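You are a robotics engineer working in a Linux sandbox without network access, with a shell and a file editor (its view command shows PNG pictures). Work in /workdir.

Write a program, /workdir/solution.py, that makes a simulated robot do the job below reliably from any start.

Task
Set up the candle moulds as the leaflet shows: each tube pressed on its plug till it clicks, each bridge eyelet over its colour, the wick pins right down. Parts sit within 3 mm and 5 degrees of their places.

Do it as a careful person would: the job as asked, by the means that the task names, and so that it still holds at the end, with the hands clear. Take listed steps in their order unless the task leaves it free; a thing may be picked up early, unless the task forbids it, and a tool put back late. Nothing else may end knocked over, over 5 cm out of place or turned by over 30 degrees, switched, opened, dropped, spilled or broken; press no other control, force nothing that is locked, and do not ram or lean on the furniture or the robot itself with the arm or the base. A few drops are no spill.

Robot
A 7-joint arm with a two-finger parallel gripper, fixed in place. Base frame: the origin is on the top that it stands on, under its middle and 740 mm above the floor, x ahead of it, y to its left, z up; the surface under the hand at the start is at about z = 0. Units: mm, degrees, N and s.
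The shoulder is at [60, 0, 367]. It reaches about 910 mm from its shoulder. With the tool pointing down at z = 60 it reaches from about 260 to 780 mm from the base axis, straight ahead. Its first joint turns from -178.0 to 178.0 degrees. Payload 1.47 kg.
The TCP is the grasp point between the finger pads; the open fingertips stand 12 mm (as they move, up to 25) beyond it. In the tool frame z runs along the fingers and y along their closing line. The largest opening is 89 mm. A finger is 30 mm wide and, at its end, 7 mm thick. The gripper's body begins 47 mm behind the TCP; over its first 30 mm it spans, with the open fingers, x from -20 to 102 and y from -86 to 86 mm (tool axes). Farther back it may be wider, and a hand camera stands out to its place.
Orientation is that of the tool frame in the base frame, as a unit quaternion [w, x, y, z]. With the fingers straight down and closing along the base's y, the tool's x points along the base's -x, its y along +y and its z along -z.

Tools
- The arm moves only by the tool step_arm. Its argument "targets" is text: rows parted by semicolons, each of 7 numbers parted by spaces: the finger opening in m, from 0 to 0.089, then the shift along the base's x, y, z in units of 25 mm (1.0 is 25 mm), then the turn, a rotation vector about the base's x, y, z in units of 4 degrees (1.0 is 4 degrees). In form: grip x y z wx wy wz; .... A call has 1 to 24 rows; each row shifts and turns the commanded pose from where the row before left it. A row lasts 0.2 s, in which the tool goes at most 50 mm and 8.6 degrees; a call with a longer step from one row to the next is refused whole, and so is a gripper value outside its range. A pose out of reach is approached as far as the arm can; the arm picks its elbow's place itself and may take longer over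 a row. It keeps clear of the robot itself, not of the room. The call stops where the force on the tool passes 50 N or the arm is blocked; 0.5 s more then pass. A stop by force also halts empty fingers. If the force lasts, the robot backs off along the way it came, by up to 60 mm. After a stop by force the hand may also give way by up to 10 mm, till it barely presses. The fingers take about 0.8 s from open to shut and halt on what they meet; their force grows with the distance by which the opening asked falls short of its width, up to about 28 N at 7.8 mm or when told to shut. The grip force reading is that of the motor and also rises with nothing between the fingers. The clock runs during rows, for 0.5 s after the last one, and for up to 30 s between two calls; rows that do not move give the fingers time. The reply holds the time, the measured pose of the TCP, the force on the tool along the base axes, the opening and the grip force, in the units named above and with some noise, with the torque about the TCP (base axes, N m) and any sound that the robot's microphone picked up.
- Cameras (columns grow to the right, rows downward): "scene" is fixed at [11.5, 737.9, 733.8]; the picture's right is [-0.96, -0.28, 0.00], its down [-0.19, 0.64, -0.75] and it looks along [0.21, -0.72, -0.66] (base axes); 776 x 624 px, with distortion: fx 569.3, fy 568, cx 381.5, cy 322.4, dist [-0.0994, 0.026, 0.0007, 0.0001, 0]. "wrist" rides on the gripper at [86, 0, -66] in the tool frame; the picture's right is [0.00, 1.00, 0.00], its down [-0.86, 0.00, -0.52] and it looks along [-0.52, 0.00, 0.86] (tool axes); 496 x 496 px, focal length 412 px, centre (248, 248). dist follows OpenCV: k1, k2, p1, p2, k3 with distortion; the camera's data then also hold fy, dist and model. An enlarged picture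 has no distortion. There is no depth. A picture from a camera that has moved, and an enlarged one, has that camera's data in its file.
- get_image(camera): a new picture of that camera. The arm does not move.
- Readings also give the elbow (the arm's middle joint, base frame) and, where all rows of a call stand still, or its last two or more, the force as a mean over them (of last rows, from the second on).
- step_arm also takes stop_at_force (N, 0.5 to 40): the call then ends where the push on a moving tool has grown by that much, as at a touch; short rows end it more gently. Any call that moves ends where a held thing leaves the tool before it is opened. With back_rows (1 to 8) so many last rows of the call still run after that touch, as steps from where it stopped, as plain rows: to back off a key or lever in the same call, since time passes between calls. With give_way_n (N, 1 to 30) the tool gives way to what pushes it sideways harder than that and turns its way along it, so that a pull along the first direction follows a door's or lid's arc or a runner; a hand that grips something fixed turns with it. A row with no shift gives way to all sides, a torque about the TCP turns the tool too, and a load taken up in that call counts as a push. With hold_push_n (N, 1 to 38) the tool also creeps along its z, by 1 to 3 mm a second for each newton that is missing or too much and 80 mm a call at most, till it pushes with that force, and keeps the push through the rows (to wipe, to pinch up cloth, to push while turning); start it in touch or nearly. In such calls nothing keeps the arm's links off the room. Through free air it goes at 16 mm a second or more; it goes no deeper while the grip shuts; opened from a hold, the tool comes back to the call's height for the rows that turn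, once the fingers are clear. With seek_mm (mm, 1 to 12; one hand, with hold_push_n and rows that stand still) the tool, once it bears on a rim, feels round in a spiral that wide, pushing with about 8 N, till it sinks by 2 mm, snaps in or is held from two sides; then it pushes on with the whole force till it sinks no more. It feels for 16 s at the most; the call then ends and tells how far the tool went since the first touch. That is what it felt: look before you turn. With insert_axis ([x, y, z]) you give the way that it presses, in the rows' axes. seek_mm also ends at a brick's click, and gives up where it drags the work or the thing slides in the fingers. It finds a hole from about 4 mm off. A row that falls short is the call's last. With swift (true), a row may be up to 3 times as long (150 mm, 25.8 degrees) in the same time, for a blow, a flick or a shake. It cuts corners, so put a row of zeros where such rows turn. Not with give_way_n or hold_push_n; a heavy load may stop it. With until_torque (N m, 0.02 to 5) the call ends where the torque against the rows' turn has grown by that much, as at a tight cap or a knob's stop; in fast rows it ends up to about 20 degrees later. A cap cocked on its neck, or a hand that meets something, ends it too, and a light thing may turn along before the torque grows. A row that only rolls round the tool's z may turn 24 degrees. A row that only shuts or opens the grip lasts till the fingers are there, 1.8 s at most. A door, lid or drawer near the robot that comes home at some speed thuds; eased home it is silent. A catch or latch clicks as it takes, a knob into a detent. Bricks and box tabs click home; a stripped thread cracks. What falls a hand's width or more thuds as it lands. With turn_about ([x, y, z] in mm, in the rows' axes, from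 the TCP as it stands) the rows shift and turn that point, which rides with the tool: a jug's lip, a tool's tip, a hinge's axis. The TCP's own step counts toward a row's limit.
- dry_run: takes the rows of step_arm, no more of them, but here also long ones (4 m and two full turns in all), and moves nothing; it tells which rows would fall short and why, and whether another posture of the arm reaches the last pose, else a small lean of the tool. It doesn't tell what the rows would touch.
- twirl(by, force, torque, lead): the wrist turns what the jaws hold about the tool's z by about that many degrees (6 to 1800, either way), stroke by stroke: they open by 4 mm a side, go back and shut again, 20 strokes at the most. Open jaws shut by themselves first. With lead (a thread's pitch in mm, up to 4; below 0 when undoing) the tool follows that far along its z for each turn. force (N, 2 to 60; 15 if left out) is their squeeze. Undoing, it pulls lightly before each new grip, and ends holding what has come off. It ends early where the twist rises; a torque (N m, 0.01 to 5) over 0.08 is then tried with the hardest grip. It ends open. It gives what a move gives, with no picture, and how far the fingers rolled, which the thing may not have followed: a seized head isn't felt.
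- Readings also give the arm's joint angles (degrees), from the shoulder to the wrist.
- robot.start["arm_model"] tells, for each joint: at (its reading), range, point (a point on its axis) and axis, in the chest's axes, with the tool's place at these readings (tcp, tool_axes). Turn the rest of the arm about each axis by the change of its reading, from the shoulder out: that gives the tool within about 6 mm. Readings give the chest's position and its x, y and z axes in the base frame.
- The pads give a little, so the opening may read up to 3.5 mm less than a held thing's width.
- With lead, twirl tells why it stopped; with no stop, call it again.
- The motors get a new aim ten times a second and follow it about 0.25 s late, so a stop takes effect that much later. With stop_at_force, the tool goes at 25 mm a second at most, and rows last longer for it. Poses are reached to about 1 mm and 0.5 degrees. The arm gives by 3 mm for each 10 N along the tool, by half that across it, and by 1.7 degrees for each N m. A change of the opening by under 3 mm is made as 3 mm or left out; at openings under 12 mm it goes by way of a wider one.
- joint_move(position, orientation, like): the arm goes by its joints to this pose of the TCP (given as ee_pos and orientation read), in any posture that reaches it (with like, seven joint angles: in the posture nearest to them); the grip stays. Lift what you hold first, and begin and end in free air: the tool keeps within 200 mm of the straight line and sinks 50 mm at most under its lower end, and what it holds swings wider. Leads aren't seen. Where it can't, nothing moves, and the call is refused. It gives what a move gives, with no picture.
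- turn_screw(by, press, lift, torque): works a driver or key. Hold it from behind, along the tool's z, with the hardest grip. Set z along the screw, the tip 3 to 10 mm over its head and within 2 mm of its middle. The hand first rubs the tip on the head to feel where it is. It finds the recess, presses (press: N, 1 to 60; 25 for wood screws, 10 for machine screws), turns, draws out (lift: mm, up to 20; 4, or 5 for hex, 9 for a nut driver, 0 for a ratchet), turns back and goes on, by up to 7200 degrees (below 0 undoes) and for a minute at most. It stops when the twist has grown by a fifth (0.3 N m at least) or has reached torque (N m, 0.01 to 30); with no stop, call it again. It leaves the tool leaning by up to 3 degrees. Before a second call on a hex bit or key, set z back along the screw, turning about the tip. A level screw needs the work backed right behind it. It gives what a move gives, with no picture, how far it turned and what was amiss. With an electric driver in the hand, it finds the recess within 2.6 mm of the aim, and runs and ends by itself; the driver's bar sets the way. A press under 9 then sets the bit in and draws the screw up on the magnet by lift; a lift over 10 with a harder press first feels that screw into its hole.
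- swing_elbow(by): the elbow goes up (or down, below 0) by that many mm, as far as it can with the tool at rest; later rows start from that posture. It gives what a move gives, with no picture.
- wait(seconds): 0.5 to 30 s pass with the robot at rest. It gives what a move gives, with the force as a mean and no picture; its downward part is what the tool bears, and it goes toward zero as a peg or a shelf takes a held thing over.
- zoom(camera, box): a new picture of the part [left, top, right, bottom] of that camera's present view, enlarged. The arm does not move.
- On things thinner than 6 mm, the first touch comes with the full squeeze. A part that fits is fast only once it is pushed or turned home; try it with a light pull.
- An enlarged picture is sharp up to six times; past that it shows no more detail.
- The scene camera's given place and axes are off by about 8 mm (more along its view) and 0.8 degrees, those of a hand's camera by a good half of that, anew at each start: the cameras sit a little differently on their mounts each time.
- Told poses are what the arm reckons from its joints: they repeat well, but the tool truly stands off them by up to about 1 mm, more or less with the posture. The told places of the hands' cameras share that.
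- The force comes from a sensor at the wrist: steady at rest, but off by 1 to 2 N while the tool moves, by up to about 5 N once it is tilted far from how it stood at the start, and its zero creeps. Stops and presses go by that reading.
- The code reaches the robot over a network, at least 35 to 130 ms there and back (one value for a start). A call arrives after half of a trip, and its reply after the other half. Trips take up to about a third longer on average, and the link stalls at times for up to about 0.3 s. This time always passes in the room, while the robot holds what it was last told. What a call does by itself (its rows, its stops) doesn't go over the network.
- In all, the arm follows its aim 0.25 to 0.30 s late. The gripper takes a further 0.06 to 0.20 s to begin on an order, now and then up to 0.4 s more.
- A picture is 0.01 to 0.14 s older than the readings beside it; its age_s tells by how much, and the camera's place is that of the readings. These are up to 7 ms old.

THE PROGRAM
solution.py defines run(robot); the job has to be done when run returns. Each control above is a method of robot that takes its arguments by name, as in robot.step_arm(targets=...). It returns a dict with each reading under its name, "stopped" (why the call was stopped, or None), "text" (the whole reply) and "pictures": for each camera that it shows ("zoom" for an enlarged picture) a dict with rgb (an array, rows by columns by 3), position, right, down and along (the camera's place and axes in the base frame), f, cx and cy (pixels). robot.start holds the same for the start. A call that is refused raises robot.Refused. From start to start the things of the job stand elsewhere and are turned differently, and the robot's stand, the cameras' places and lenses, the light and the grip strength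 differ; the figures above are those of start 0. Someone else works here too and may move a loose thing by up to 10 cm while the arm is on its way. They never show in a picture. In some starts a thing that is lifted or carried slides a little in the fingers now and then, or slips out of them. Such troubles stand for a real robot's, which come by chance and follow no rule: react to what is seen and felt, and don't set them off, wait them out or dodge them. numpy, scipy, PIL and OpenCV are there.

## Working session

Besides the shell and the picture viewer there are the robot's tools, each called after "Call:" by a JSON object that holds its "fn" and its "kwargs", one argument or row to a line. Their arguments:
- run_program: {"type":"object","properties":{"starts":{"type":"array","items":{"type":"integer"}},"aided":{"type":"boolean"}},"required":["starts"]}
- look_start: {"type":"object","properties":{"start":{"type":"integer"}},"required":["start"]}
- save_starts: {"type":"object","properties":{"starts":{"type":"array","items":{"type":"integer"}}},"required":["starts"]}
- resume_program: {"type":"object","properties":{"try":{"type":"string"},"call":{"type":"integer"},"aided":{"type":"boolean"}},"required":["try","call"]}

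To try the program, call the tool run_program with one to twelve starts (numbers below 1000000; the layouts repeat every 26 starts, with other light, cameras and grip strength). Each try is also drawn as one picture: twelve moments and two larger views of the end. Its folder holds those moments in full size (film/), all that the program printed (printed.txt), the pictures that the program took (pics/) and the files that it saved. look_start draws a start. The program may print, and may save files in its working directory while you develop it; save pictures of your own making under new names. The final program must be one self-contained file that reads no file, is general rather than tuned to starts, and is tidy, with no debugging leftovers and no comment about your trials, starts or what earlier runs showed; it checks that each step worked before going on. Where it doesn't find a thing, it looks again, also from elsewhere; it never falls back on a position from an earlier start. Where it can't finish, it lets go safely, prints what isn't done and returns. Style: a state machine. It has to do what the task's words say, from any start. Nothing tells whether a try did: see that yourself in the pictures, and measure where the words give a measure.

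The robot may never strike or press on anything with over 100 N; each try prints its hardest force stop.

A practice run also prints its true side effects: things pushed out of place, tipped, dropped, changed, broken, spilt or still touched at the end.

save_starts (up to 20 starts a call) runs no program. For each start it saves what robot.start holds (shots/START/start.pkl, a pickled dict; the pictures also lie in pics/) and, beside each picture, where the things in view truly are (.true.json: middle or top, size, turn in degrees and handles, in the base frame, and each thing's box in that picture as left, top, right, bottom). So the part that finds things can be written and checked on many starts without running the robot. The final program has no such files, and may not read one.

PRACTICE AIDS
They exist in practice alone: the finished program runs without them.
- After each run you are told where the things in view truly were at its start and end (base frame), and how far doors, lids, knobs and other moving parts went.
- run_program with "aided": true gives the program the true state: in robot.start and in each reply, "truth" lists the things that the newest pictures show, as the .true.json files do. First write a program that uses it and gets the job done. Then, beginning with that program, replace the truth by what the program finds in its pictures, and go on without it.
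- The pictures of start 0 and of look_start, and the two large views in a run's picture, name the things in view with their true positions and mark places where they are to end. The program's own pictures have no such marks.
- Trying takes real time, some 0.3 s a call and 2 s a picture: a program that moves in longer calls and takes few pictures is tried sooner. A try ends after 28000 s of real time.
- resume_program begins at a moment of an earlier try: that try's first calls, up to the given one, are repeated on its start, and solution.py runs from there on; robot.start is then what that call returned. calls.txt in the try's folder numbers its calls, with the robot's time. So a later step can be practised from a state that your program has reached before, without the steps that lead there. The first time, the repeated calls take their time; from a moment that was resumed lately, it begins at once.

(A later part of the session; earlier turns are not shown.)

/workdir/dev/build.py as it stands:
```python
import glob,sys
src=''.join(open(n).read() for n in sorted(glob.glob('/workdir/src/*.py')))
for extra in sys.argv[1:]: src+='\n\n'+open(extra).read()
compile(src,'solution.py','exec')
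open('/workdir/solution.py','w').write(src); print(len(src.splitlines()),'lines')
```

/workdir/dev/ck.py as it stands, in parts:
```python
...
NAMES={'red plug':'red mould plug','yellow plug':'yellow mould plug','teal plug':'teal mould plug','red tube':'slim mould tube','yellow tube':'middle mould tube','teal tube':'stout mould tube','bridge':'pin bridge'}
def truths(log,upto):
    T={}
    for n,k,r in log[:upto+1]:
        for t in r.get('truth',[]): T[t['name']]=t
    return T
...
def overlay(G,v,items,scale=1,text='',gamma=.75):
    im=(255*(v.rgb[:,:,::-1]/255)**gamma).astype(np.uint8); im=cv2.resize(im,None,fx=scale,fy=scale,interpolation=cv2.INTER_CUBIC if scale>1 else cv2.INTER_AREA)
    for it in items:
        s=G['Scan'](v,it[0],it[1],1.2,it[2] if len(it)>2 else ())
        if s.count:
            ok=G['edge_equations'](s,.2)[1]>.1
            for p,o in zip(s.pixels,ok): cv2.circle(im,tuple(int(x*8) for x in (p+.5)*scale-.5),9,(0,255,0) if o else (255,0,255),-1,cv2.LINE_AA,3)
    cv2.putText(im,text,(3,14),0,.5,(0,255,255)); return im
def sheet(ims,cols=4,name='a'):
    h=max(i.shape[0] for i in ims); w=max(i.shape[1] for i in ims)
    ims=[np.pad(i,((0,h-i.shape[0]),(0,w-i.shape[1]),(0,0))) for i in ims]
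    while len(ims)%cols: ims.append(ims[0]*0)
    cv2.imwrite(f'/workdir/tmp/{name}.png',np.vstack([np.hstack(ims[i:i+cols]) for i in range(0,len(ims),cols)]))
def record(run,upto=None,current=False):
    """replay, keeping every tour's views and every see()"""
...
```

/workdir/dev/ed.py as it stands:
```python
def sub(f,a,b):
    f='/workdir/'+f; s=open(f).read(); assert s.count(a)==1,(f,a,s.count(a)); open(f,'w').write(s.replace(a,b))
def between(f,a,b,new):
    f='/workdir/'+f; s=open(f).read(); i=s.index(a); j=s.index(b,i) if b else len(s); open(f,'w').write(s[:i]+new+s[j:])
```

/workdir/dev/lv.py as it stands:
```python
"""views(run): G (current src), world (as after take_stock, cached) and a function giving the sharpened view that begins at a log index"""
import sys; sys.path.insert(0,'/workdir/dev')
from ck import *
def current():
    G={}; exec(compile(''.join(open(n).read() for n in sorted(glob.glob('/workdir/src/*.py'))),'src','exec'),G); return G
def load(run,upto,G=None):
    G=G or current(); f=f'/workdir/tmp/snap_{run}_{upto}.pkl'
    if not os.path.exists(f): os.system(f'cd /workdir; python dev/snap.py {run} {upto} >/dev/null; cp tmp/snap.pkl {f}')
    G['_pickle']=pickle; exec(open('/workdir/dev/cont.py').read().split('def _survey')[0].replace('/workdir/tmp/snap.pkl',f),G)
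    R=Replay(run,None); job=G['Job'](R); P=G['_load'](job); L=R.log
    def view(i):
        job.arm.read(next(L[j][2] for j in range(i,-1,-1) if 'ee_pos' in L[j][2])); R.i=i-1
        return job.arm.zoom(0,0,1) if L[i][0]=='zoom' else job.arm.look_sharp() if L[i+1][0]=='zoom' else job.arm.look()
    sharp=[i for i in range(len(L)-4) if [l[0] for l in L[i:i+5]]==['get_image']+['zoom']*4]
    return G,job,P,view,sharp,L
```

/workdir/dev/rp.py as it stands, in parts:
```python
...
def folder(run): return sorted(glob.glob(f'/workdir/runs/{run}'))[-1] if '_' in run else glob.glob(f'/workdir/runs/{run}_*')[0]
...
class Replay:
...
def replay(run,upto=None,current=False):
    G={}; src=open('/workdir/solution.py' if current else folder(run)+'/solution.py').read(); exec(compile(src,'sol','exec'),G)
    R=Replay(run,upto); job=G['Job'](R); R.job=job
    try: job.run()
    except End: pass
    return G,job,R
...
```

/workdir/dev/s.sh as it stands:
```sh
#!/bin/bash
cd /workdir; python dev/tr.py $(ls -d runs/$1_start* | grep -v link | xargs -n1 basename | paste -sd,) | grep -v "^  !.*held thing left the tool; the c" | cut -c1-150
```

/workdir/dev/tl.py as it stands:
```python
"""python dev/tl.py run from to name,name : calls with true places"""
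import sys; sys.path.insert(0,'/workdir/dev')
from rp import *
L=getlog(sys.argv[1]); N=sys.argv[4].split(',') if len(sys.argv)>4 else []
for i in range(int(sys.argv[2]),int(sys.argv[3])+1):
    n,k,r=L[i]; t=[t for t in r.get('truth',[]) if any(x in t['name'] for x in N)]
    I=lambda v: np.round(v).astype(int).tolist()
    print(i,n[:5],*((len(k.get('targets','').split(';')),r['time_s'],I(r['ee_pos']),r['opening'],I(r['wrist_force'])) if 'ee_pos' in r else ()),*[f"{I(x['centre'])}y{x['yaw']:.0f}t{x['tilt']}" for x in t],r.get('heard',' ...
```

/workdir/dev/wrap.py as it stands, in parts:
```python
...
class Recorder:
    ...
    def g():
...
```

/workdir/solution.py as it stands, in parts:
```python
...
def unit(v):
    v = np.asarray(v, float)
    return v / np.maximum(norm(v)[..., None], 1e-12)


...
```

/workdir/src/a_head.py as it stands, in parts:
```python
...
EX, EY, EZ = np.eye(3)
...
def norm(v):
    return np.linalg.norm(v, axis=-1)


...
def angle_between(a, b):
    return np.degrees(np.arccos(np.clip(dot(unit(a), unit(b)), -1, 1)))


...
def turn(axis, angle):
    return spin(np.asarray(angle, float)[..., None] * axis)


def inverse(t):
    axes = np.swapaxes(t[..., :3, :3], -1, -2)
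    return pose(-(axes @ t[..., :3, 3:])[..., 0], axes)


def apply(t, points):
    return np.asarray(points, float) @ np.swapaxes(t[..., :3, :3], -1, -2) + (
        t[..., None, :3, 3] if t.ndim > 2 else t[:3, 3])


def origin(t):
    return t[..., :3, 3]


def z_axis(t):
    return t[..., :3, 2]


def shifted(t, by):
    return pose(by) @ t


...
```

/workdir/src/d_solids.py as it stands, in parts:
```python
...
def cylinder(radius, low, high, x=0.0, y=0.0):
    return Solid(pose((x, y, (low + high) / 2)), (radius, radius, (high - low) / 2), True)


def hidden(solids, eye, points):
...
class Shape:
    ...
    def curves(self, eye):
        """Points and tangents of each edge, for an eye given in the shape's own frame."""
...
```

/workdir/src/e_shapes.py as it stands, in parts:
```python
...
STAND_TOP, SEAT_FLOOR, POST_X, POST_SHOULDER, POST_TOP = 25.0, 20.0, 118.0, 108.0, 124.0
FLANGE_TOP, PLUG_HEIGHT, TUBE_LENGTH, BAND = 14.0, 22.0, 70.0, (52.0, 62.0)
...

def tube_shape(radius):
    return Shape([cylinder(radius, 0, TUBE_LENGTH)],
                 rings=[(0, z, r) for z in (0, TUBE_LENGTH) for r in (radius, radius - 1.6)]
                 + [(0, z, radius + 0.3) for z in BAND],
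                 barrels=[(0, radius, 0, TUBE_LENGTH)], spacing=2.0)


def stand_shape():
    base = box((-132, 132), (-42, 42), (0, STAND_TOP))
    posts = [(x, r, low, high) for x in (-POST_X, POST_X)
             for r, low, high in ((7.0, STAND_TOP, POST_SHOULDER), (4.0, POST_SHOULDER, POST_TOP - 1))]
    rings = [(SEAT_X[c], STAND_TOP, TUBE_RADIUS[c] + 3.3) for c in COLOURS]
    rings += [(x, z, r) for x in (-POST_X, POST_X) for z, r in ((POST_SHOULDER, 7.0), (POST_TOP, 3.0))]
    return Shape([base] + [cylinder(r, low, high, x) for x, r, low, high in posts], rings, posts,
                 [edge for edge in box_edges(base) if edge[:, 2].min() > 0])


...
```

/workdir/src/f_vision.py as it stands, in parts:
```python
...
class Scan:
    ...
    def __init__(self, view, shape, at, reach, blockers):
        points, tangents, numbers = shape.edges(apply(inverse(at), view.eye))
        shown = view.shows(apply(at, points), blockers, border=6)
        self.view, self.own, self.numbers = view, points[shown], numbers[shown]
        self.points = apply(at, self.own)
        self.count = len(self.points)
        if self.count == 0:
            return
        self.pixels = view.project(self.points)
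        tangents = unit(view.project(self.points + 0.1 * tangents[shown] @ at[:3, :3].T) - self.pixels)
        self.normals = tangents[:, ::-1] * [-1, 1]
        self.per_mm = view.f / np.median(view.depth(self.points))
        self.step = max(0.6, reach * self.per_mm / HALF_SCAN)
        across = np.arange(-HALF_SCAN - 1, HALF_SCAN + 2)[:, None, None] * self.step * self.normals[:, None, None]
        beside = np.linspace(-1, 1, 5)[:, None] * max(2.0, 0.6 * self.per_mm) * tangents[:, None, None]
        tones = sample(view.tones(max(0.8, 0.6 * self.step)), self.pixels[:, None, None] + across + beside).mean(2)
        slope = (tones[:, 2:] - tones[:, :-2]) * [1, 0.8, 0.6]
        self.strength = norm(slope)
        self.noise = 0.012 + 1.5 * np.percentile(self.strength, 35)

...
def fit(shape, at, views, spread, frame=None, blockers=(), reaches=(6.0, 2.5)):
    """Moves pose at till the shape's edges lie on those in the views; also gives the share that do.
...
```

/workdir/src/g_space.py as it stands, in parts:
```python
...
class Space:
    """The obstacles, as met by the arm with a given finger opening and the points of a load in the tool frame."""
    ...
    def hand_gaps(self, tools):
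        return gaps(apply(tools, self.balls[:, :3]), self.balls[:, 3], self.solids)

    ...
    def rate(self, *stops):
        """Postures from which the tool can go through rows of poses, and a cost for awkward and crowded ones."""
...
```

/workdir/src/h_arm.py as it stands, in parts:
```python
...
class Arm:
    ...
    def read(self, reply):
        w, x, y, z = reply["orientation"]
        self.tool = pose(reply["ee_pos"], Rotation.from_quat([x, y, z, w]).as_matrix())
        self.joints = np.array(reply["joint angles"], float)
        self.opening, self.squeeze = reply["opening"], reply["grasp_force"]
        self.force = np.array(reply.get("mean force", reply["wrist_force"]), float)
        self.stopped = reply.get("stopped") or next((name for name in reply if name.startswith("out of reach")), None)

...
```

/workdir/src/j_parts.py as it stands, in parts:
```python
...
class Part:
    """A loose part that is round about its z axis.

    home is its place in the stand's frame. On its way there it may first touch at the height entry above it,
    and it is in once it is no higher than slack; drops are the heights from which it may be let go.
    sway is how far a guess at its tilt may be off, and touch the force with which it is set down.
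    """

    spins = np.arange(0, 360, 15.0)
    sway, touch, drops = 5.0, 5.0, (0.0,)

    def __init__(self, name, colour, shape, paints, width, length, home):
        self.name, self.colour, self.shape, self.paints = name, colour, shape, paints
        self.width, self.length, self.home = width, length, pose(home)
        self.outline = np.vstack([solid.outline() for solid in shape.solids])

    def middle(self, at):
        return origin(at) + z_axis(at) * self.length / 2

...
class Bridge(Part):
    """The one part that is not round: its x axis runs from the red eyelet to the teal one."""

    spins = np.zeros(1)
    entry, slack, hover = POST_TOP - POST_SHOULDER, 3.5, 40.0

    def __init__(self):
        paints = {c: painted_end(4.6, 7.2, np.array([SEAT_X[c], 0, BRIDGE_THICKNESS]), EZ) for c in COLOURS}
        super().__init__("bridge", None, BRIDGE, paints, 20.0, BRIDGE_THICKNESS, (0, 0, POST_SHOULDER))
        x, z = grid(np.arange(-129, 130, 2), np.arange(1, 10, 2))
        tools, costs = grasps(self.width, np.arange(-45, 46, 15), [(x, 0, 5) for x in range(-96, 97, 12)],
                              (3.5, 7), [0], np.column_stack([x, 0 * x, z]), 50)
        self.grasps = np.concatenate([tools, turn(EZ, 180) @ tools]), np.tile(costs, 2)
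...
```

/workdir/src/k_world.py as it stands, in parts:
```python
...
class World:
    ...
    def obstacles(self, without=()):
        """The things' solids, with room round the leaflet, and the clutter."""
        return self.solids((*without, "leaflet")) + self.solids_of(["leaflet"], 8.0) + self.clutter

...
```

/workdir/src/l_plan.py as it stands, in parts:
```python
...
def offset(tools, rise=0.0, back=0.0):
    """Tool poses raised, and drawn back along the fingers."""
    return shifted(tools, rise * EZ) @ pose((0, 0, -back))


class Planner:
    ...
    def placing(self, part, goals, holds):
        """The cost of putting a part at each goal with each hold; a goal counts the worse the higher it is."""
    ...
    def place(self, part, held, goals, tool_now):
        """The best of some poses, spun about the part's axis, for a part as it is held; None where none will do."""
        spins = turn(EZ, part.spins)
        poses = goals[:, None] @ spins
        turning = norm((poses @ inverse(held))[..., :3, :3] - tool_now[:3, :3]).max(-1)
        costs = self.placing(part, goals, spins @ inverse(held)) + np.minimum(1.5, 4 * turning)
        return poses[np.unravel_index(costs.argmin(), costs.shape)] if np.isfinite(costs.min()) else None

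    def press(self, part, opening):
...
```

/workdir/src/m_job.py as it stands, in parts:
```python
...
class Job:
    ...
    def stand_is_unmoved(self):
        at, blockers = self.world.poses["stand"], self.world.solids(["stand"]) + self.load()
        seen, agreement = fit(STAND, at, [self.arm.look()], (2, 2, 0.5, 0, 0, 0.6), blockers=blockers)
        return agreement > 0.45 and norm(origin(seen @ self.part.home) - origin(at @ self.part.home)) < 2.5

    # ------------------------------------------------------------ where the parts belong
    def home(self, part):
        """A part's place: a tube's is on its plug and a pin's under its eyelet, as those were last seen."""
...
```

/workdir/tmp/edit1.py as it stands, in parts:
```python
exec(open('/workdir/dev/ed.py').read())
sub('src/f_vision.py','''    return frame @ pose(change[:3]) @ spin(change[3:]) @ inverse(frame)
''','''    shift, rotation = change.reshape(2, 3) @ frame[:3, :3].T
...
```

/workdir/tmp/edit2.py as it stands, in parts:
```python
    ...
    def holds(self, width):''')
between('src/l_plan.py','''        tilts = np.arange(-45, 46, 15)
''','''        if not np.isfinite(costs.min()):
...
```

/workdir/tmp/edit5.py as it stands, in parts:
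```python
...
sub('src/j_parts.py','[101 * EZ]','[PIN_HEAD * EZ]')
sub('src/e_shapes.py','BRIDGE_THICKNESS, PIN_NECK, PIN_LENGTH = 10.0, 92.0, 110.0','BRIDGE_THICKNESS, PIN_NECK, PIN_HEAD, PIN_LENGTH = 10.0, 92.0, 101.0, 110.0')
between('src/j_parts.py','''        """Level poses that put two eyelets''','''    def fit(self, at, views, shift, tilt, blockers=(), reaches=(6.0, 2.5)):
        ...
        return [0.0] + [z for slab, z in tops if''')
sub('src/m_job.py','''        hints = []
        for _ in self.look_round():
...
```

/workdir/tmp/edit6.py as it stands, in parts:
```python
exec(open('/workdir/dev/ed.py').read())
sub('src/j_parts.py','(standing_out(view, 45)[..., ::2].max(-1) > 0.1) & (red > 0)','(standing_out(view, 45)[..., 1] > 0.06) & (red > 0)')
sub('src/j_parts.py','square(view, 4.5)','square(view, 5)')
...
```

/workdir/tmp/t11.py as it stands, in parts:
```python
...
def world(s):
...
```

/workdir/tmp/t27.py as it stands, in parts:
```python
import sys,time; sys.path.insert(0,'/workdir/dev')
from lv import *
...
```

View /workdir/tmp/a.png

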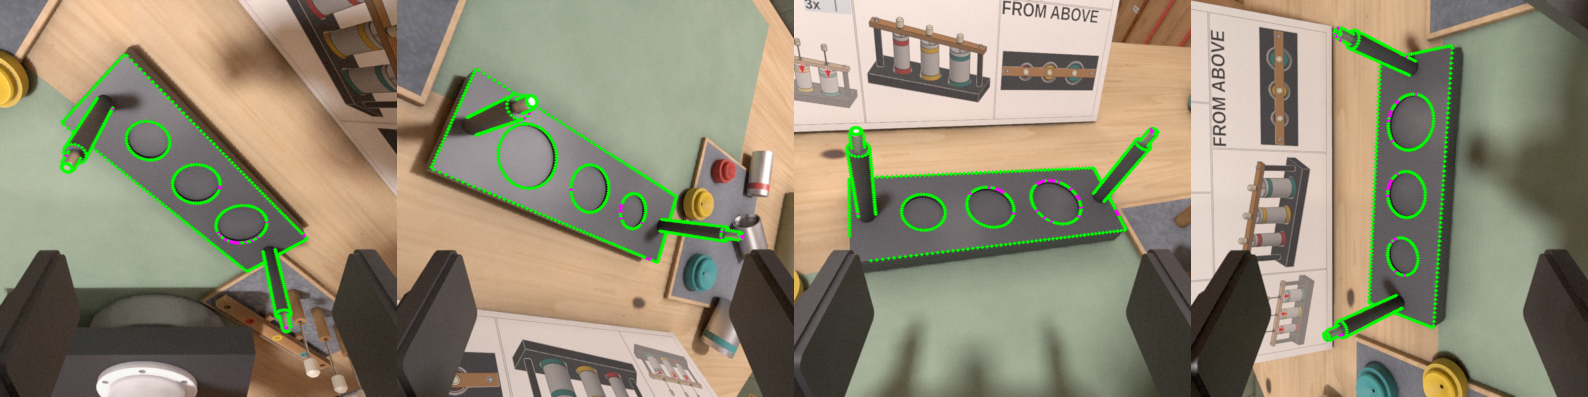

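```bash
cd /workdir && cat > tmp/e1.py <<'E'
exec(open('dev/ed.py').read())
f='src/m_job.py'
sub(f,'''        return agreement > 0.45 and norm(origin(seen @ self.part.home) - origin(at @ self.part.home)) < 2.5
''','''        points = apply(self.part.home, self.part.outline)
        return agreement > 0.45 and norm(apply(seen, points) - apply(at, points)).max() < self.part.play
''')
f='src/j_parts.py'
sub(f,'''    sway is how far a guess at its tilt may be off, and touch the force with which it is set down.
''','''    sway is how far a guess at its tilt may be off, play how far its place may be, and touch the force with which
    it is set down.
''')
sub(f,"    sway, touch, drops = 5.0, 5.0, (0.0,)","    sway, play, touch, drops = 5.0, 2.2, 5.0, (0.0,)")
sub(f,"    entry, slack, hover = POST_TOP - POST_SHOULDER, 3.5, 40.0","    play, entry, slack, hover = 1.3, POST_TOP - POST_SHOULDER, 3.5, 40.0")
E
python tmp/e1.py; cat dev/rp.py | tail -12; cat > tmp/t28.py <<'E'
import sys; sys.path.insert(0,'/workdir/dev')
from rp import *
G,job,R=replay(sys.argv[1],int(sys.argv[2])); globals().update({k:v for k,v in G.items() if k[0]!='_'})
p=job.part; pl=job.planner; goals=job.home(p)[None]; spins=turn(EZ,p.spins)
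for name,hold in (('plan',job.grasp),('real',inverse(job.held))):
    print(name,origin(hold).round(1),z_axis(hold).round(3),pl.placing(p,goals,spins@hold).round(0))
k=pl.placing(p,goals,spins@job.grasp).argmin(); solids=job.world.obstacles([p.name])
for hold in (job.grasp,inverse(job.held)):
    t=goals@spins[k]@hold
    print([(g.min().round(1),g.argmin()) for g in (Space(solids,p.width+w).hand_gaps(offset(t,r,b)) for w,r,b in ((0,0,0),(11,0,0),(11,0,25),(11,0,55),(0,20,0),(0,40,0)))])
    print(Space(solids,p.width).rate(offset(t,40),t,offset(t,0,55)))
E
python tmp/t28.py 038_start15 108 2>&1 | sed 's/np.float64//g;s/np.int64//g'
```

```text
            if s.log[s.i][0]!=name: print('DIVERGED',s.i,name,s.log[s.i][0]); raise End()
            if 'refused' in s.log[s.i][2]: raise s.Refused(s.log[s.i][2]['refused'])
            return s.reply(s.i)
        return f
def replay(run,upto=None,current=False):
    G={}; src=open('/workdir/solution.py' if current else folder(run)+'/solution.py').read(); exec(compile(src,'sol','exec'),G)
    R=Replay(run,upto); job=G['Job'](R); R.job=job
    try: job.run()
    except End: pass
    return G,job,R
def truth(log,name):
    return [(i,r['time_s'],t) for i,(n,k,r) in enumerate(log) for t in r.get('truth',[]) if t['name']==name]
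plan [ 0.   0.  31.5] [-0. -0. -1.] [[inf inf inf inf inf 19. 13. 13. 14. 14. 14. 20. inf inf inf inf inf 24. 17. 21. 19. 21. 16. 20.]]
real [ 0.4 -0.2 30.7] [-0.   -0.01 -1.  ] [[inf inf inf inf inf inf inf inf inf inf inf inf inf inf inf inf inf inf inf inf inf inf inf inf]]
[((1.6), (6)), ((2.8), (6)), ((18.4), (7)), ((18.5), (7)), ((17.0), (7)), ((17.3), (7))]
(array([[ -3.14,   6.53,  -0.73, 159.57,   0.34,  13.91, -16.  ]]), array([0.32]))
[((0.7), (6)), ((1.8), (6)), ((18.0), (7)), ((18.1), (7)), ((16.9), (7)), ((17.0), (7))]
(array([[ -0.09,   6.82,  -3.57, 159.28,   0.57,  14.23, -16.  ]]), array([0.33]))
```

```bash
cd /workdir && cat > tmp/e1.py <<'E'
exec(open('dev/ed.py').read())
sub('src/l_plan.py','''        costs = self.placing(part, goals, spins @ inverse(held)) + np.minimum(1.5, 4 * turning)
''','''        nearly_down = shifted(goals, 1.5 * EZ)
        costs = self.placing(part, nearly_down, spins @ inverse(held)) + np.minimum(1.5, 4 * turning)
''')
E
python tmp/e1.py; python dev/lint.py; python dev/build.py dev/wrap.py
```

```text
UNDEFINED ['refusal']
2313 lines
```

Call:
{"fn": "run_program", "kwargs": {
  "starts": [17,18,19,20,31],
  "aided": true
}}

```text
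start 17: the program ran to its end; ended at 1320 s after 883 calls; force stops 0; side effects: none; picture: runs/039_start17/film.png
truly, at the start (base frame, mm): candle mould stand middle [310.0, 233.0, 62.0], turned -95.0 degrees; red mould plug middle [187.0, 424.0, 19.0], turned 160.0 degrees; wick pin middle [257.0, 0.0, 63.0], turned -86.0 degrees; yellow mould plug middle [290.0, 455.0, 19.0], turned -90.0 degrees; wick pin middle [262.0, -60.0, 63.0], turned -86.0 degrees; teal mould plug middle [399.0, 457.0, 19.0], turned 3.0 degrees; wick pin middle [266.0, -120.0, 63.0], turned -86.0 degrees; pin bridge middle [192.0, -64.0, 21.0], turned -86.0 degrees; slim mould tube middle [189.0, 513.0, 24.0], turned -94.0 degrees; middle mould tube middle [290.0, 545.0, 43.0], turned -90.0 degrees; stout mould tube middle [391.0, 560.0, 32.0], turned -137.0 degrees; tube board middle [295.0, 500.0, 4.0], turned -90.0 degrees
truly, at the end (base frame, mm): candle mould stand middle [310.0, 233.0, 62.0], turned -95.0 degrees; red mould plug middle [316.0, 303.0, 31.0], turned 157.0 degrees; wick pin middle [315.0, 302.0, 80.0], turned -50.0 degrees; yellow mould plug middle [311.0, 239.0, 31.0], turned -93.0 degrees; wick pin middle [310.0, 239.0, 80.0], turned -94.0 degrees; teal mould plug middle [304.0, 167.0, 31.0], turned -2.0 degrees; wick pin middle [305.0, 167.0, 80.0], turned -79.0 degrees; pin bridge middle [310.0, 233.0, 113.0], turned -95.0 degrees; slim mould tube middle [316.0, 303.0, 69.0], turned 74.0 degrees; middle mould tube middle [311.0, 239.0, 69.0], turned -170.0 degrees; stout mould tube middle [304.0, 167.0, 69.0], turned 52.0 degrees; leaflet middle [542.0, 178.0, 133.0], turned -90.0 degrees; pin board middle [227.0, -62.0, 27.0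], turned -86.0 degrees; teal t-shirt middle [440.0, -263.0, 30.0], its own corners (two of the hem, then the upper outer ends) [[386.0, -279.0, 1.0], [399.0, -217.0, 1.0], [422.0, -167.0, 1.0], [485.0, -280.0, 1.0]], the middle of its top edge [428.0, -212.0, 33.0], 21% lying open
The candle moulds are set up.

start 18: the program ran to its end; ended at 1005 s after 677 calls; force stops 0; side effects: none; picture: runs/039_start18/film.png
truly, at the start (base frame, mm): candle mould stand middle [275.0, 85.0, 62.0], turned -90.0 degrees; red mould plug middle [119.0, 297.0, 16.0], turned -164.0 degrees; wick pin middle [225.0, -151.0, 63.0], turned -90.0 degrees; yellow mould plug middle [226.0, 264.0, 19.0], turned 152.0 degrees; wick pin middle [225.0, -211.0, 63.0], turned -90.0 degrees; teal mould plug middle [301.0, 302.0, 19.0], turned 95.0 degrees; wick pin middle [225.0, -271.0, 63.0], turned -90.0 degrees; slim mould tube middle [181.0, 377.0, 24.0], turned -75.0 degrees; middle mould tube middle [240.0, 395.0, 43.0], turned -90.0 degrees; stout mould tube middle [315.0, 395.0, 43.0], turned -90.0 degrees; leaflet middle [485.0, 103.0, 133.0], turned -90.0 degrees; pin board middle [190.0, -210.0, 27.0], turned -90.0 degrees
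truly, at the end (base frame, mm): candle mould stand middle [275.0, 85.0, 62.0], turned -90.0 degrees; red mould plug middle [274.0, 155.0, 31.0], turned 109.0 degrees; wick pin middle [274.0, 156.0, 80.0], turned -90.0 degrees; yellow mould plug middle [275.0, 92.0, 31.0], turned 167.0 degrees; wick pin middle [275.0, 91.0, 80.0], turned -90.0 degrees; teal mould plug middle [276.0, 19.0, 31.0], turned 4.0 degrees; wick pin middle [276.0, 19.0, 80.0], turned -90.0 degrees; pin bridge middle [275.0, 85.0, 113.0], turned -89.0 degrees; slim mould tube middle [274.0, 155.0, 69.0], turned 79.0 degrees; middle mould tube middle [275.0, 92.0, 69.0], turned -90.0 degrees; stout mould tube middle [276.0, 19.0, 69.0], turned -90.0 degrees; tube board middle [245.0, 350.0, 4.0], turned -90.0 degrees; leaflet middle [485.0, 103.0, 133.0], turned -90.0 degrees; pin board middle [190.0, -210.0, 27.0], turned -90.0 degrees
The candle moulds are set up.

start 19: the program ran to its end; ended at 1222 s after 857 calls; force stops 0; side effects: none; picture: runs/039_start19/film.png
truly, at the start (base frame, mm): candle mould stand middle [322.0, -59.0, 62.0], turned -129.0 degrees; red mould plug middle [358.0, 160.0, 19.0], turned 122.0 degrees; wick pin middle [123.0, -195.0, 63.0], turned -135.0 degrees; yellow mould plug middle [456.0, 117.0, 19.0], turned -135.0 degrees; wick pin middle [80.0, -237.0, 63.0], turned -135.0 degrees; teal mould plug middle [535.0, 27.0, 19.0], turned 29.0 degrees; wick pin middle [38.0, -279.0, 63.0], turned -135.0 degrees; pin bridge middle [32.0, -187.0, 21.0], turned -135.0 degrees; slim mould tube middle [437.0, 236.0, 24.0], turned -107.0 degrees; middle mould tube middle [552.0, 169.0, 28.0], turned -154.0 degrees; stout mould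 tube middle [586.0, 93.0, 32.0], turned 117.0 degrees; pin board middle [57.0, -212.0, 27.0], turned -135.0 degrees; leaflet middle [491.0, -223.0, 133.0], turned -135.0 degrees; teal t-shirt middle [54.0, -497.0, 30.0], its own corners (two of the hem, then the upper outer ends) [[5.0, -471.0, 1.0], [58.0, -435.0, 1.0], [109.0, -417.0, 1.0], [73.0, -541.0, 1.0]], the middle of its top edge [82.0, -453.0, 33.0], 21% lying open
truly, at the end (base frame, mm): candle mould stand middle [322.0, -59.0, 62.0], turned -129.0 degrees; red mould plug middle [367.0, -5.0, 31.0], turned -138.0 degrees; wick pin middle [366.0, -5.0, 80.0], turned -99.0 degrees; yellow mould plug middle [327.0, -54.0, 31.0], turned -10.0 degrees; wick pin middle [326.0, -54.0, 80.0], turned -121.0 degrees; teal mould plug middle [280.0, -110.0, 31.0], turned -55.0 degrees; wick pin middle [280.0, -111.0, 80.0], turned -129.0 degrees; pin bridge middle [322.0, -59.0, 113.0], turned -129.0 degrees; slim mould tube middle [367.0, -5.0, 69.0], turned 62.0 degrees; middle mould tube middle [327.0, -54.0, 69.0], turned -20.0 degrees; stout mould tube middle [280.0, -110.0, 69.0], turned 114.0 degrees; pin board middle [56.0, -212.0, 27.0], turned -135.0 degrees; leaflet middle [491.0, -223.0, 133.0], turned -135.0 degrees; teal t-shirt middle [54.0, -497.0, 30.0], its own corners (two of the hem, then the upper outer ends) [[5.0, -471.0, 1.0], [58.0, -435.0, 1.0], [109.0, -417.0, 1.0], [73.0, -541.0, 1.0]], the middle of its top edge [82.0, -453.0, 33.0], 21% lying open
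The candle moulds are set up.

start 20: the program ran to its end; ended at 1141 s after 758 calls; force stops 0; side effects: none; picture: runs/039_start20/film.png
truly, at the start (base frame, mm): candle mould stand middle [319.0, -57.0, 62.0], turned -142.0 degrees; red mould plug middle [434.0, 164.0, 19.0], turned 150.0 degrees; wick pin middle [123.0, -195.0, 63.0], turned -135.0 degrees; yellow mould plug middle [490.0, 106.0, 19.0], turned -69.0 degrees; wick pin middle [80.0, -237.0, 63.0], turned -135.0 degrees; teal mould plug middle [535.0, 38.0, 19.0], turned -47.0 degrees; wick pin middle [38.0, -279.0, 63.0], turned -135.0 degrees; pin bridge middle [32.0, -187.0, 21.0], turned -135.0 degrees; slim mould tube middle [417.0, 240.0, 24.0], turned -114.0 degrees; middle mould tube middle [522.0, 201.0, 28.0], turned -136.0 degrees; stout mould tube middle [581.0, 139.0, 32.0], turned -137.0 degrees; leaflet middle [490.0, -217.0, 133.0], turned -136.0 degrees; pin board middle [57.0, -212.0, 27.0], turned -135.0 degrees
truly, at the end (base frame, mm): candle mould stand middle [319.0, -57.0, 62.0], turned -142.0 degrees; red mould plug middle [374.0, -14.0, 31.0], turned 158.0 degrees; wick pin middle [374.0, -14.0, 80.0], turned -130.0 degrees; yellow mould plug middle [323.0, -53.0, 31.0], turned -153.0 degrees; wick pin middle [324.0, -53.0, 80.0], turned -128.0 degrees; teal mould plug middle [266.0, -97.0, 31.0], turned -55.0 degrees; wick pin middle [267.0, -97.0, 80.0], turned -127.0 degrees; pin bridge middle [319.0, -57.0, 113.0], turned -142.0 degrees; slim mould tube middle [374.0, -14.0, 69.0], turned -20.0 degrees; middle mould tube middle [323.0, -53.0, 69.0], turned -63.0 degrees; stout mould tube middle [266.0, -97.0, 69.0], turned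 -1.0 degrees; tube board middle [489.0, 154.0, 4.0], turned -134.0 degrees; leaflet middle [490.0, -217.0, 133.0], turned -136.0 degrees; pin board middle [56.0, -212.0, 27.0], turned -135.0 degrees
The candle moulds are set up.

start 31: the program ran to its end; ended at 1210 s after 846 calls; force stops 0; side effects: none; picture: runs/039_start31/film.png
truly, at the start (base frame, mm): candle mould stand middle [281.0, 0.0, 62.0], turned -74.0 degrees; red mould plug middle [181.0, 174.0, 19.0], turned -95.0 degrees; wick pin middle [183.0, -246.0, 63.0], turned -83.0 degrees; yellow mould plug middle [240.0, 205.0, 19.0], turned -90.0 degrees; wick pin middle [190.0, -306.0, 63.0], turned -83.0 degrees; teal mould plug middle [315.0, 205.0, 19.0], turned -90.0 degrees; wick pin middle [198.0, -366.0, 63.0], turned -83.0 degrees; slim mould tube middle [148.0, 317.0, 24.0], turned -74.0 degrees; middle mould tube middle [224.0, 289.0, 28.0], turned -172.0 degrees; stout mould tube middle [355.0, 289.0, 32.0], turned 43.0 degrees; leaflet middle [490.0, -1.0, 133.0], turned -92.0 degrees; tube board middle [245.0, 250.0, 4.0], turned -90.0 degrees
truly, at the end (base frame, mm): candle mould stand middle [281.0, 0.0, 62.0], turned -74.0 degrees; red mould plug middle [262.0, 68.0, 31.0], turned -153.0 degrees; wick pin middle [262.0, 69.0, 80.0], turned -1.0 degrees; yellow mould plug middle [280.0, 6.0, 31.0], turned -89.0 degrees; wick pin middle [280.0, 6.0, 80.0], turned -89.0 degrees; teal mould plug middle [299.0, -64.0, 31.0], turned -179.0 degrees; wick pin middle [299.0, -63.0, 80.0], turned -96.0 degrees; pin bridge middle [281.0, 1.0, 113.0], turned -74.0 degrees; slim mould tube middle [262.0, 68.0, 69.0], turned 116.0 degrees; middle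 mould tube middle [280.0, 6.0, 69.0], turned 19.0 degrees; stout mould tube middle [299.0, -64.0, 69.0], turned 125.0 degrees; tube board middle [245.0, 250.0, 4.0], turned -90.0 degrees; leaflet middle [490.0, -1.0, 133.0], turned -92.0 degrees
The candle moulds are set up.
```

```bash
cd /workdir; dev/s.sh 039
```

```text
== 039_start17
430 627s aim teal tube TROUBLE the teal tube has slid in the fingers [0.43 d[0.4,-2.3,0.1] r0.7] [0.98 d[0.5,-3.3,-14.0] r1.3]
468 724s put teal tube h=10.2 calls=29 TROUBLE the teal tube did not go in
532 784s aim teal tube TROUBLE the teal tube has slid in the fingers [0.98 d[0.4,-2.1,-5.5] r1.4]
535 786s choose_other_place teal tube
FINAL  red:0,0 yel:0,0 tea:0,0 sli:0,0 mid:0,0 sto:0,0 pin:0,0 pin:1,-1 pin:1,-1 pin:1,-1
end 1320s real 1803s calls 884
== 039_start18
FINAL  red:1,0 yel:1,0 tea:1,0 sli:1,0 mid:1,0 sto:1,0 pin:0,0 pin:1,-1 pin:0,-1 pin:1,-1
end 1005s real 1374s calls 678
== 039_start19
104 168s take teal tube park open=47.3 lean=21
358 503s aim teal tube TROUBLE the teal tube has slid in the fingers [0.93 d[0.1,-0.4,-4.3] r0.2]
558 807s take bridge open=15.6 lean=1 TROUBLE the arm stopped on its way: stopped in row 11: the held thing left the tool; the commanded pose is now t
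600 870s search bridge
FINAL  red:1,-0 yel:1,-0 tea:1,-0 sli:1,-0 mid:1,-0 sto:1,-0 pin:0,-0 pin:0,-1 pin:0,-1 pin:1,-1
end 1222s real 1667s calls 858
== 039_start20
99 163s take red tube park open=31.9 lean=15
FINAL  red:0,-0 yel:1,-0 tea:1,-0 sli:0,-0 mid:1,-0 sto:1,-0 pin:0,-0 pin:0,-1 pin:0,-1 pin:1,-1
end 1141s real 1540s calls 759
== 039_start31
95 153s take teal tube park open=47.6 lean=47
132 192s aim teal tube [0.49 d[-0.2,0.9,-1.9] r0.6] [0.44 d[8.6,-16.3,10.5] r9.8]
133 204s put teal tube h=8.4 calls=9 TROUBLE the teal tube did not go in
156 229s aim teal tube [0.58 d[0.2,0.2,-0.0] r1.1]
596 866s take pin (teal) open=9.6 lean=2 TROUBLE the arm stopped on its way: stopped in row 11: the held thing left the tool; the commanded pose is no
638 925s search pin (teal)
FINAL  red:1,0 yel:1,0 tea:1,0 sli:1,0 mid:1,0 sto:1,0 pin:1,0 pin:2,-1 pin:1,-1 pin:0,-1
end 1210s real 1651s calls 847
```

```bash
cd /workdir && python dev/tr.py 039_start17 all | grep -A22 -m1 "reach teal tube" | cut -c1-150; python dev/tl.py 039_start17 466 498 'stout,teal mould' | awk '$3>4 || NR<3' | cut -c1-110; python dev/tl.py 039_start31 131 142 'stout' | cut -c1-110;  python dev/tr.py 039_start31 all | grep -A12 -m1 "take pin (teal" | cut -c1-150
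```

```text
380 544s reach teal tube [0.97 d[-0.0,-0.8,-0.1] r0.1]
386 565s take teal tube open=47.2 lean=31
397 627s carry teal tube [0.84 d[-0.2,-0.9,0.6] r0.0]
430 627s aim teal tube TROUBLE the teal tube has slid in the fingers [0.43 d[0.4,-2.3,0.1] r0.7] [0.98 d[0.5,-3.3,-14.0] r1.3]
431 630s get_free teal tube
433 686s carry teal tube [0.88 d[0.2,-0.5,0.1] r0.0]
467 686s aim teal tube [0.96 d[-0.3,0.6,0.2] r0.0]
468 724s put teal tube h=10.2 calls=29 TROUBLE the teal tube did not go in
497 727s get_free teal tube
499 784s carry teal tube [0.94 d[0.1,-0.1,0.1] r0.1]
532 784s aim teal tube TROUBLE the teal tube has slid in the fingers [0.98 d[0.4,-2.1,-5.5] r1.4]
533 786s get_free teal tube
535 786s choose_other_place teal tube
535 850s carry teal tube
570 850s aim teal tube [0.98 d[-0.6,1.1,0.1] r1.1]
571 862s put teal tube h=2.6 calls=9
580 866s let_go teal tube [0.96 d[-0.8,5.0,0.3] r0.0]
583 881s reach teal tube [0.92 d[0.4,0.1,-0.2] r0.1]
592 894s take teal tube open=47.2 lean=0
597 918s carry teal tube [0.95 d[0.1,-0.1,-0.2] r0.1]
617 918s aim teal tube [0.98 d[0.2,0.6,-0.1] r0.3]
618 932s put teal tube h=1.3 calls=9
627 935s let_go teal tube [0.95 d[-0.5,0.5,1.0] r0.0]
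466 get_i [305, 168, 31]y-1t0 [305, 166, 108]y112t5 
467 zoom [305, 168, 31]y-1t0 [305, 166, 108]y112t5 
476 step_ 11 698.4 [302, 178, 124] 47.2 [1, 1, 0] [305, 168, 31]y-2t0 [305, 165, 79]y112t4 
481 step_ 11 704.6 [303, 179, 124] 47.2 [1, 1, 0] [305, 168, 31]y-2t0 [306, 166, 79]y112t4 
486 step_ 11 711.0 [301, 177, 123] 47.2 [0, 1, 1] [305, 168, 31]y-2t0 [304, 164, 78]y112t4 
491 step_ 11 717.6 [301, 179, 123] 47.2 [1, 1, 1] [305, 168, 31]y-2t0 [304, 167, 78]y112t3 
496 step_ 11 724.0 [303, 177, 123] 47.2 [1, 1, 0] [305, 168, 31]y-2t0 [306, 165, 78]y112t2 
498 step_ 5 727.2 [303, 177, 152] 47.2 [1, 1, 0] [305, 168, 31]y-2t0 [306, 165, 108]y112t2 
131 step_ 3 191.7 [-7, 402, 89] 47.3 [0, 0, 0] [-1, 391, 35]y109t0 
132 zoom [-1, 391, 35]y109t0 
133 step_ 3 193.1 [-7, 402, 89] 47.3 [0, 1, 3] [-1, 391, 35]y109t0 
134 step_ 3 194.4 [-6, 402, 89] 47.3 [0, 1, 5] [-1, 391, 35]y109t0 
135 step_ 3 195.6 [-6, 402, 89] 47.3 [0, 1, 5] [-1, 391, 35]y109t0 
136 step_ 3 196.8 [-7, 402, 89] 47.3 [0, 1, 7] [-1, 391, 35]y109t0 
137 step_ 4 199.0 [-7, 404, 62] 47.3 [0, 1, 11] [-1, 391, 35]y109t0 
138 step_ 3 200.2 [-7, 403, 59] 47.3 [0, 2, 11] [-1, 391, 35]y109t0 
139 step_ 3 201.4 [-7, 403, 59] 47.3 [0, 5, 10] [0, 391, 35]y109t0 
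140 step_ 3 202.7 [-6, 401, 57] 47.3 [0, 4, 8] [0, 389, 35]y109t0 
141 step_ 10 203.9 [-6, 400, 56] 47.3 [0, 0, -1] [0, 389, 36]y109t0 
142 wait 1 205.0 [-6, 401, 57] 47.3 [0, 0, 0] [0, 389, 36]y109t0 
596 866s take pin (teal) open=9.6 lean=2 TROUBLE the arm stopped on its way: stopped in row 11: the held thing left the tool; the commanded pose is no
  !606 step_arm stopped: stopped in row 11: the held thing left the tool; the commanded pose is now the measured on
607 873s get_free pin (teal)
611 898s inspect pin (teal) [0.71 d[-0.5,-0.1,0.0] r0.1] [0.78 d[0.8,-0.2,0.0] r0.4] [0.25 d[0.1,4.8,-0.0] r0.2] [0.90 d[0.8,0.3,0.4] r0.1] [0.88 d[0.
638 925s search pin (teal)
665 948s reach pin (teal) [0.93 d[-0.2,-0.3,0.1] r0.3]
674 970s take pin (teal) open=14.8 lean=2
686 988s carry pin (teal) [0.93 d[0.2,-0.1,0.2] r0.1]
698 988s aim pin (teal) [0.96 d[1.3,-0.3,-1.2] r0.6]
699 1006s put pin (teal) h=-1.5 calls=10
709 1010s let_go pin (teal) [0.86 d[-0.6,-0.4,-0.1] r0.2]
712 1010s finish_part pin (teal)
712 1026s reach pin (yello [0.96 d[0.3,0.1,0.0] r0.2]
```

```bash
cd /workdir && cat > tmp/t29.py <<'E'
import sys; sys.path.insert(0,'/workdir/dev')
from ck import *
G,job,R=record('039_start17',533); globals().update({k:v for k,v in G.items() if k[0]!='_' and k not in('overlay',)})
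p=job.part; ims=[]
F=[f for f in G['FITS'] if f[0] is p.shape][-4:]
for (i,v,_,_),f in zip(R.looks[-3:],F[1:]):
    at=f[3][0]; r=next(R.log[j][2] for j in range(i,0,-1) if 'ee_pos' in R.log[j][2]); job.arm.read(r); t=[t for t in r['truth'] if 'stout' in t['name']][0]
    print(i,'fit',p.middle(at).round(1),angle_between(z_axis(at),EZ).round(1),'true',t['centre'],t['tilt'],'tool',origin(job.arm.tool),job.arm.tool[:3,:3].round(2).tolist(),job.arm.joints.round(), r['opening'])
    a,g=fit(p.shape,at,[v],(2,2,2,4,4,.5),job.arm.tool); print('  free',p.middle(a).round(1),angle_between(z_axis(a),EZ).round(1),g)
    ims.append(overlay(G,v,[(p.shape,at)],450/v.size[0]))
sheet(ims,3)
E
python tmp/t29.py
```

```text
Setback: the teal tube has slid in the fingers
Setback: the teal tube did not go in
Setback: the teal tube has slid in the fingers
430 fit [304.9 163.8  95.4] 1.0 true [305.0, 166.0, 94.0] 6 tool [307.3 152.  139.1] [[-0.09, 0.98, -0.16], [0.5, 0.18, 0.85], [0.86, -0.0, -0.51]] [   1.   45.  -18.  140. -109.  -70.   -8.] 47.2
  free [304.8 163.9  95.4] 1.2 0.9753086419753086
467 fit [304.5 168.2 109.5] 0.1 true [305.0, 166.0, 108.0] 5 tool [302.5 178.8 153.2] [[0.09, -0.98, 0.16], [-0.51, -0.18, -0.84], [0.85, -0.0, -0.52]] [ 48.  25.  13. 128. -37.  84. 166.] 47.2
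  free [304.5 168.2 109.5] 0.2 0.9620253164556962
532 fit [304.4 166.3 103.5] 1.7 true [304.0, 169.0, 102.0] 4 tool [306.2 157.2 152.8] [[-0.09, 0.98, -0.16], [0.52, 0.19, 0.84], [0.85, -0.0, -0.53]] [ -15.   40.   -1.  140. -117.  -59.   -0.] 47.2
  free [304.3 166.7 103.3] 0.9 0.975609756097561
```

View /workdir/tmp/a.png

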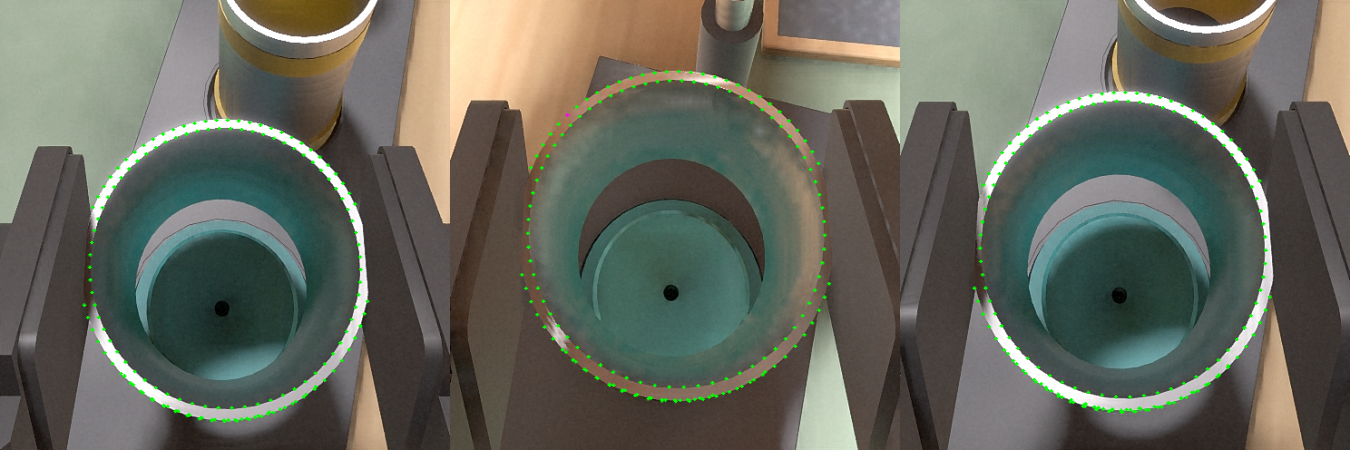

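```bash
cd /workdir && sed -n '/^def hidden/,$p' src/d_solids.py
```

```text
def hidden(solids, eye, points):
    out = np.zeros(np.broadcast_shapes(np.shape(eye), points.shape)[:-1], bool)
    if np.ndim(eye) == 1 and out.size:
        rays = unit(points - eye).reshape(-1, 3)
        aim = rays.mean(0)
        cone = angle_between(rays, aim).max()
        solids = [solid for solid in solids if solid.within(eye, aim, cone)]
    for solid in solids:
        out |= np.isfinite(solid.crossing(eye, points))
    return out


def box_edges(solid):
    edges = []
    for corner in itertools.product((-1, 1), repeat=3):
        for i in range(3):
            if corner[i] < 0:
                edges.append(apply(solid.frame, solid.half * [corner, np.where(np.arange(3) == i, 1, corner)]))
    return edges


class Shape:
    """What a thing fills, and the edges by which it is seen.

    rings are circles (x, z, radius) round the z direction, barrels are cylinders (x, radius, low, high)
    seen by their outline, and lines are straight edges.
    """

    def __init__(self, solids, rings=(), barrels=(), lines=(), spacing=2.5):
        self.solids, self.rings, self.barrels, self.lines, self.spacing = solids, rings, barrels, lines, spacing
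        self.cores = [solid.placed(np.eye(4), -0.15) for solid in solids]

    def curves(self, eye):
        """Points and tangents of each edge, for an eye given in the shape's own frame."""
        for x, z, radius in self.rings:
            spokes = heading(np.linspace(0, 360, max(20, int(6.3 * radius / self.spacing)), endpoint=False))
            yield [x, 0, z] + radius * spokes, np.cross(EZ, spokes)
        lines = list(self.lines)
        for x, radius, low, high in self.barrels:
            to_eye = eye[:2] - [x, 0]
            if norm(to_eye) > 1.3 * radius:
                for side in (-1, 1):
                    spoke = radius * heading(bearing(to_eye) + side * np.degrees(np.arccos(radius / norm(to_eye))))
                    lines.append((spoke + [x, 0, low], spoke + [x, 0, high]))
        for a, b in np.array(lines, float):
            count = int(np.clip(norm(b - a) / self.spacing, 2, 60))
            yield a + (np.arange(count)[:, None] + 0.5) / count * (b - a), np.tile(unit(b - a), (count, 1))

    def edges(self, eye):
        """The points and tangents of the edges that the shape itself does not hide, and their curves' numbers."""
        points, tangents = zip(*self.curves(eye))
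        numbers = np.repeat(np.arange(len(points)), [len(p) for p in points])
        points, tangents = np.vstack(points), np.vstack(tangents)
        shown = ~hidden(self.cores, eye, points) & (norm(np.cross(tangents, unit(points - eye))) > 0.3)
        return points[shown], tangents[shown], numbers[shown]
```

```bash
cd /workdir && grep -n "numbers" src/*.py | cut -c1-120; cat > tmp/e1.py <<'E'
exec(open('dev/ed.py').read())
f='src/d_solids.py'
between(f,'    def edges(self, eye):',None,'''    def hides(self, eye, points):
        return hidden(self.cores, eye, points)

    def edges(self, eye):
        """The points and tangents of the edges that the shape itself does not hide."""
        points, tangents = map(np.vstack, zip(*self.curves(eye)))
        shown = ~self.hides(eye, points) & (norm(np.cross(tangents, unit(points - eye))) > 0.3)
        return points[shown], tangents[shown]


class Pipe(Shape):
    """A thin-walled pipe along the z axis; its far end shows through its bore."""

    def __init__(self, radius, bore, length, more_rings):
        rings = [(0, z, r) for z in (0, length) for r in (radius, bore)]
        super().__init__([cylinder(radius, 0, length)], rings + more_rings, [(0, radius, 0, length)], spacing=2.0)
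        self.bore, self.length = bore, length

    def hides(self, eye, points):
        rays = eye - points
        shares = np.abs(np.clip(eye[2], 0, self.length) - points[:, 2]) / np.abs(rays[:, 2]).clip(1e-6)
        exits = points + shares[:, None] * rays
        through = np.maximum(norm(points[:, :2]) - 0.1, norm(exits[:, :2]) + 1) < self.bore
        return super().hides(eye, points) & ~through
''')
f='src/e_shapes.py'
between(f,'def tube_shape(radius):','def stand_shape','''def tube_shape(radius):
    return Pipe(radius, radius - 1.6, TUBE_LENGTH, [(0, z, radius + 0.3) for z in BAND])


''')
f='src/f_vision.py'
sub(f,'points, tangents, numbers = shape','points, tangents = shape')
sub(f,'self.view, self.own, self.numbers = view, points[shown], numbers[shown]','self.view, self.own = view, points[shown]')
f='src/l_plan.py'
sub(f,'''        turning = norm((poses @ inverse(held))[..., :3, :3] - tool_now[:3, :3]).max(-1)
        nearly_down = shifted(goals, 1.5 * EZ)
        costs = self.placing(part, nearly_down, spins @ inverse(held)) + np.minimum(1.5, 4 * turning)
''','''        tools, nearly_down = poses @ inverse(held), shifted(goals, 1.5 * EZ)
        turning = norm(tools[..., :3, :3] - tool_now[:3, :3]).max(-1)
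        at_hand = (turning < 0.2) & (norm(origin(tools - tool_now)[..., :2]) < 25)
        costs = self.placing(part, nearly_down, spins @ inverse(held)) + np.minimum(1.5, 4 * turning) - 5 * at_hand
''')
E
python tmp/e1.py; python dev/lint.py; cat > tmp/t30.py <<'E'
import sys; sys.path.insert(0,'/workdir/dev')
from lv import *
C=current()
for run in sys.argv[1:]:
    G={}; exec(compile(open(folder(run)+'/solution.py').read(),'sol','exec'),G); R=Replay(run,None); job=G['Job'](R); old=G['fit']; G['print']=lambda *a:None
    def fit(shape,at,views,*a,**k):
        r=old(shape,at,views,*a,**k); c=[c for c in G['TUBE'] if G['TUBE'][c] is shape]
        if c and r[1]>.55:
            n=old(C['TUBE'][c[0]],at,views,*a,**k); p=job.tubes[c[0]]; t=truths(R.log,R.i)[NAMES[p.name]]
            if abs(n[1]-r[1])>.004: print(R.i,c[0][:3],len(views),'H' if job.held is not None else '-','true',t['tilt'],*[f"| {x[1]:.2f} t{G['angle_between'](x[0][:3,2],G['EZ']):.1f} e{G['norm'](p.middle(x[0])-t['centre']):.1f}" for x in (r,n)])
        return r
    G['fit']=fit
    try: job.run()
    except End: pass
E
python tmp/t30.py 039_start17 > tmp/o1.txt & python tmp/t30.py 038_start30; wait; cat tmp/o1.txt
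```

```text
src/d_solids.py:110:        """The points and tangents of the edges that the shape itself does not hide, and their curve
src/d_solids.py:112:        numbers = np.repeat(np.arange(len(points)), [len(p) for p in points])
src/d_solids.py:115:        return points[shown], tangents[shown], numbers[shown]
src/f_vision.py:96:        points, tangents, numbers = shape.edges(apply(inverse(at), view.eye))
src/f_vision.py:98:        self.view, self.own, self.numbers = view, points[shown], numbers[shown]
UNDEFINED ['refusal']Traceback (most recent call last):
  File "/workdir/tmp/t30.py", line 3, in <module>
    C=current()
  File "/workdir/dev/lv.py", line 5, in current
    G={}; exec(compile(''.join(open(n).read() for n in sorted(glob.glob('/workdir/src/*.py'))),'src','exec'),G); return G
          ~~~~^^^^^^^^^^^^^^^^^^^^^^^^^^^^^^^^^^^^^^^^^^^^^^^^^^^^^^^^^^^^^^^^^^^^^^^^^^^^^^^^^^^^^^^^^^^^^^^^^
  File "src", line 1031, in <module>
  File "src", line 1017, in edge_layer
ValueError: not enough values to unpack (expected 3, got 2)
Traceback (most recent call last):
  File "/workdir/tmp/t30.py", line 3, in <module>
    C=current()
  File "/workdir/dev/lv.py", line 5, in current
    G={}; exec(compile(''.join(open(n).read() for n in sorted(glob.glob('/workdir/src/*.py'))),'src','exec'),G); return G
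          ~~~~^^^^^^^^^^^^^^^^^^^^^^^^^^^^^^^^^^^^^^^^^^^^^^^^^^^^^^^^^^^^^^^^^^^^^^^^^^^^^^^^^^^^^^^^^^^^^^^^^
  File "src", line 1031, in <module>
  File "src", line 1017, in edge_layer
ValueError: not enough values to unpack (expected 3, got 2)
```

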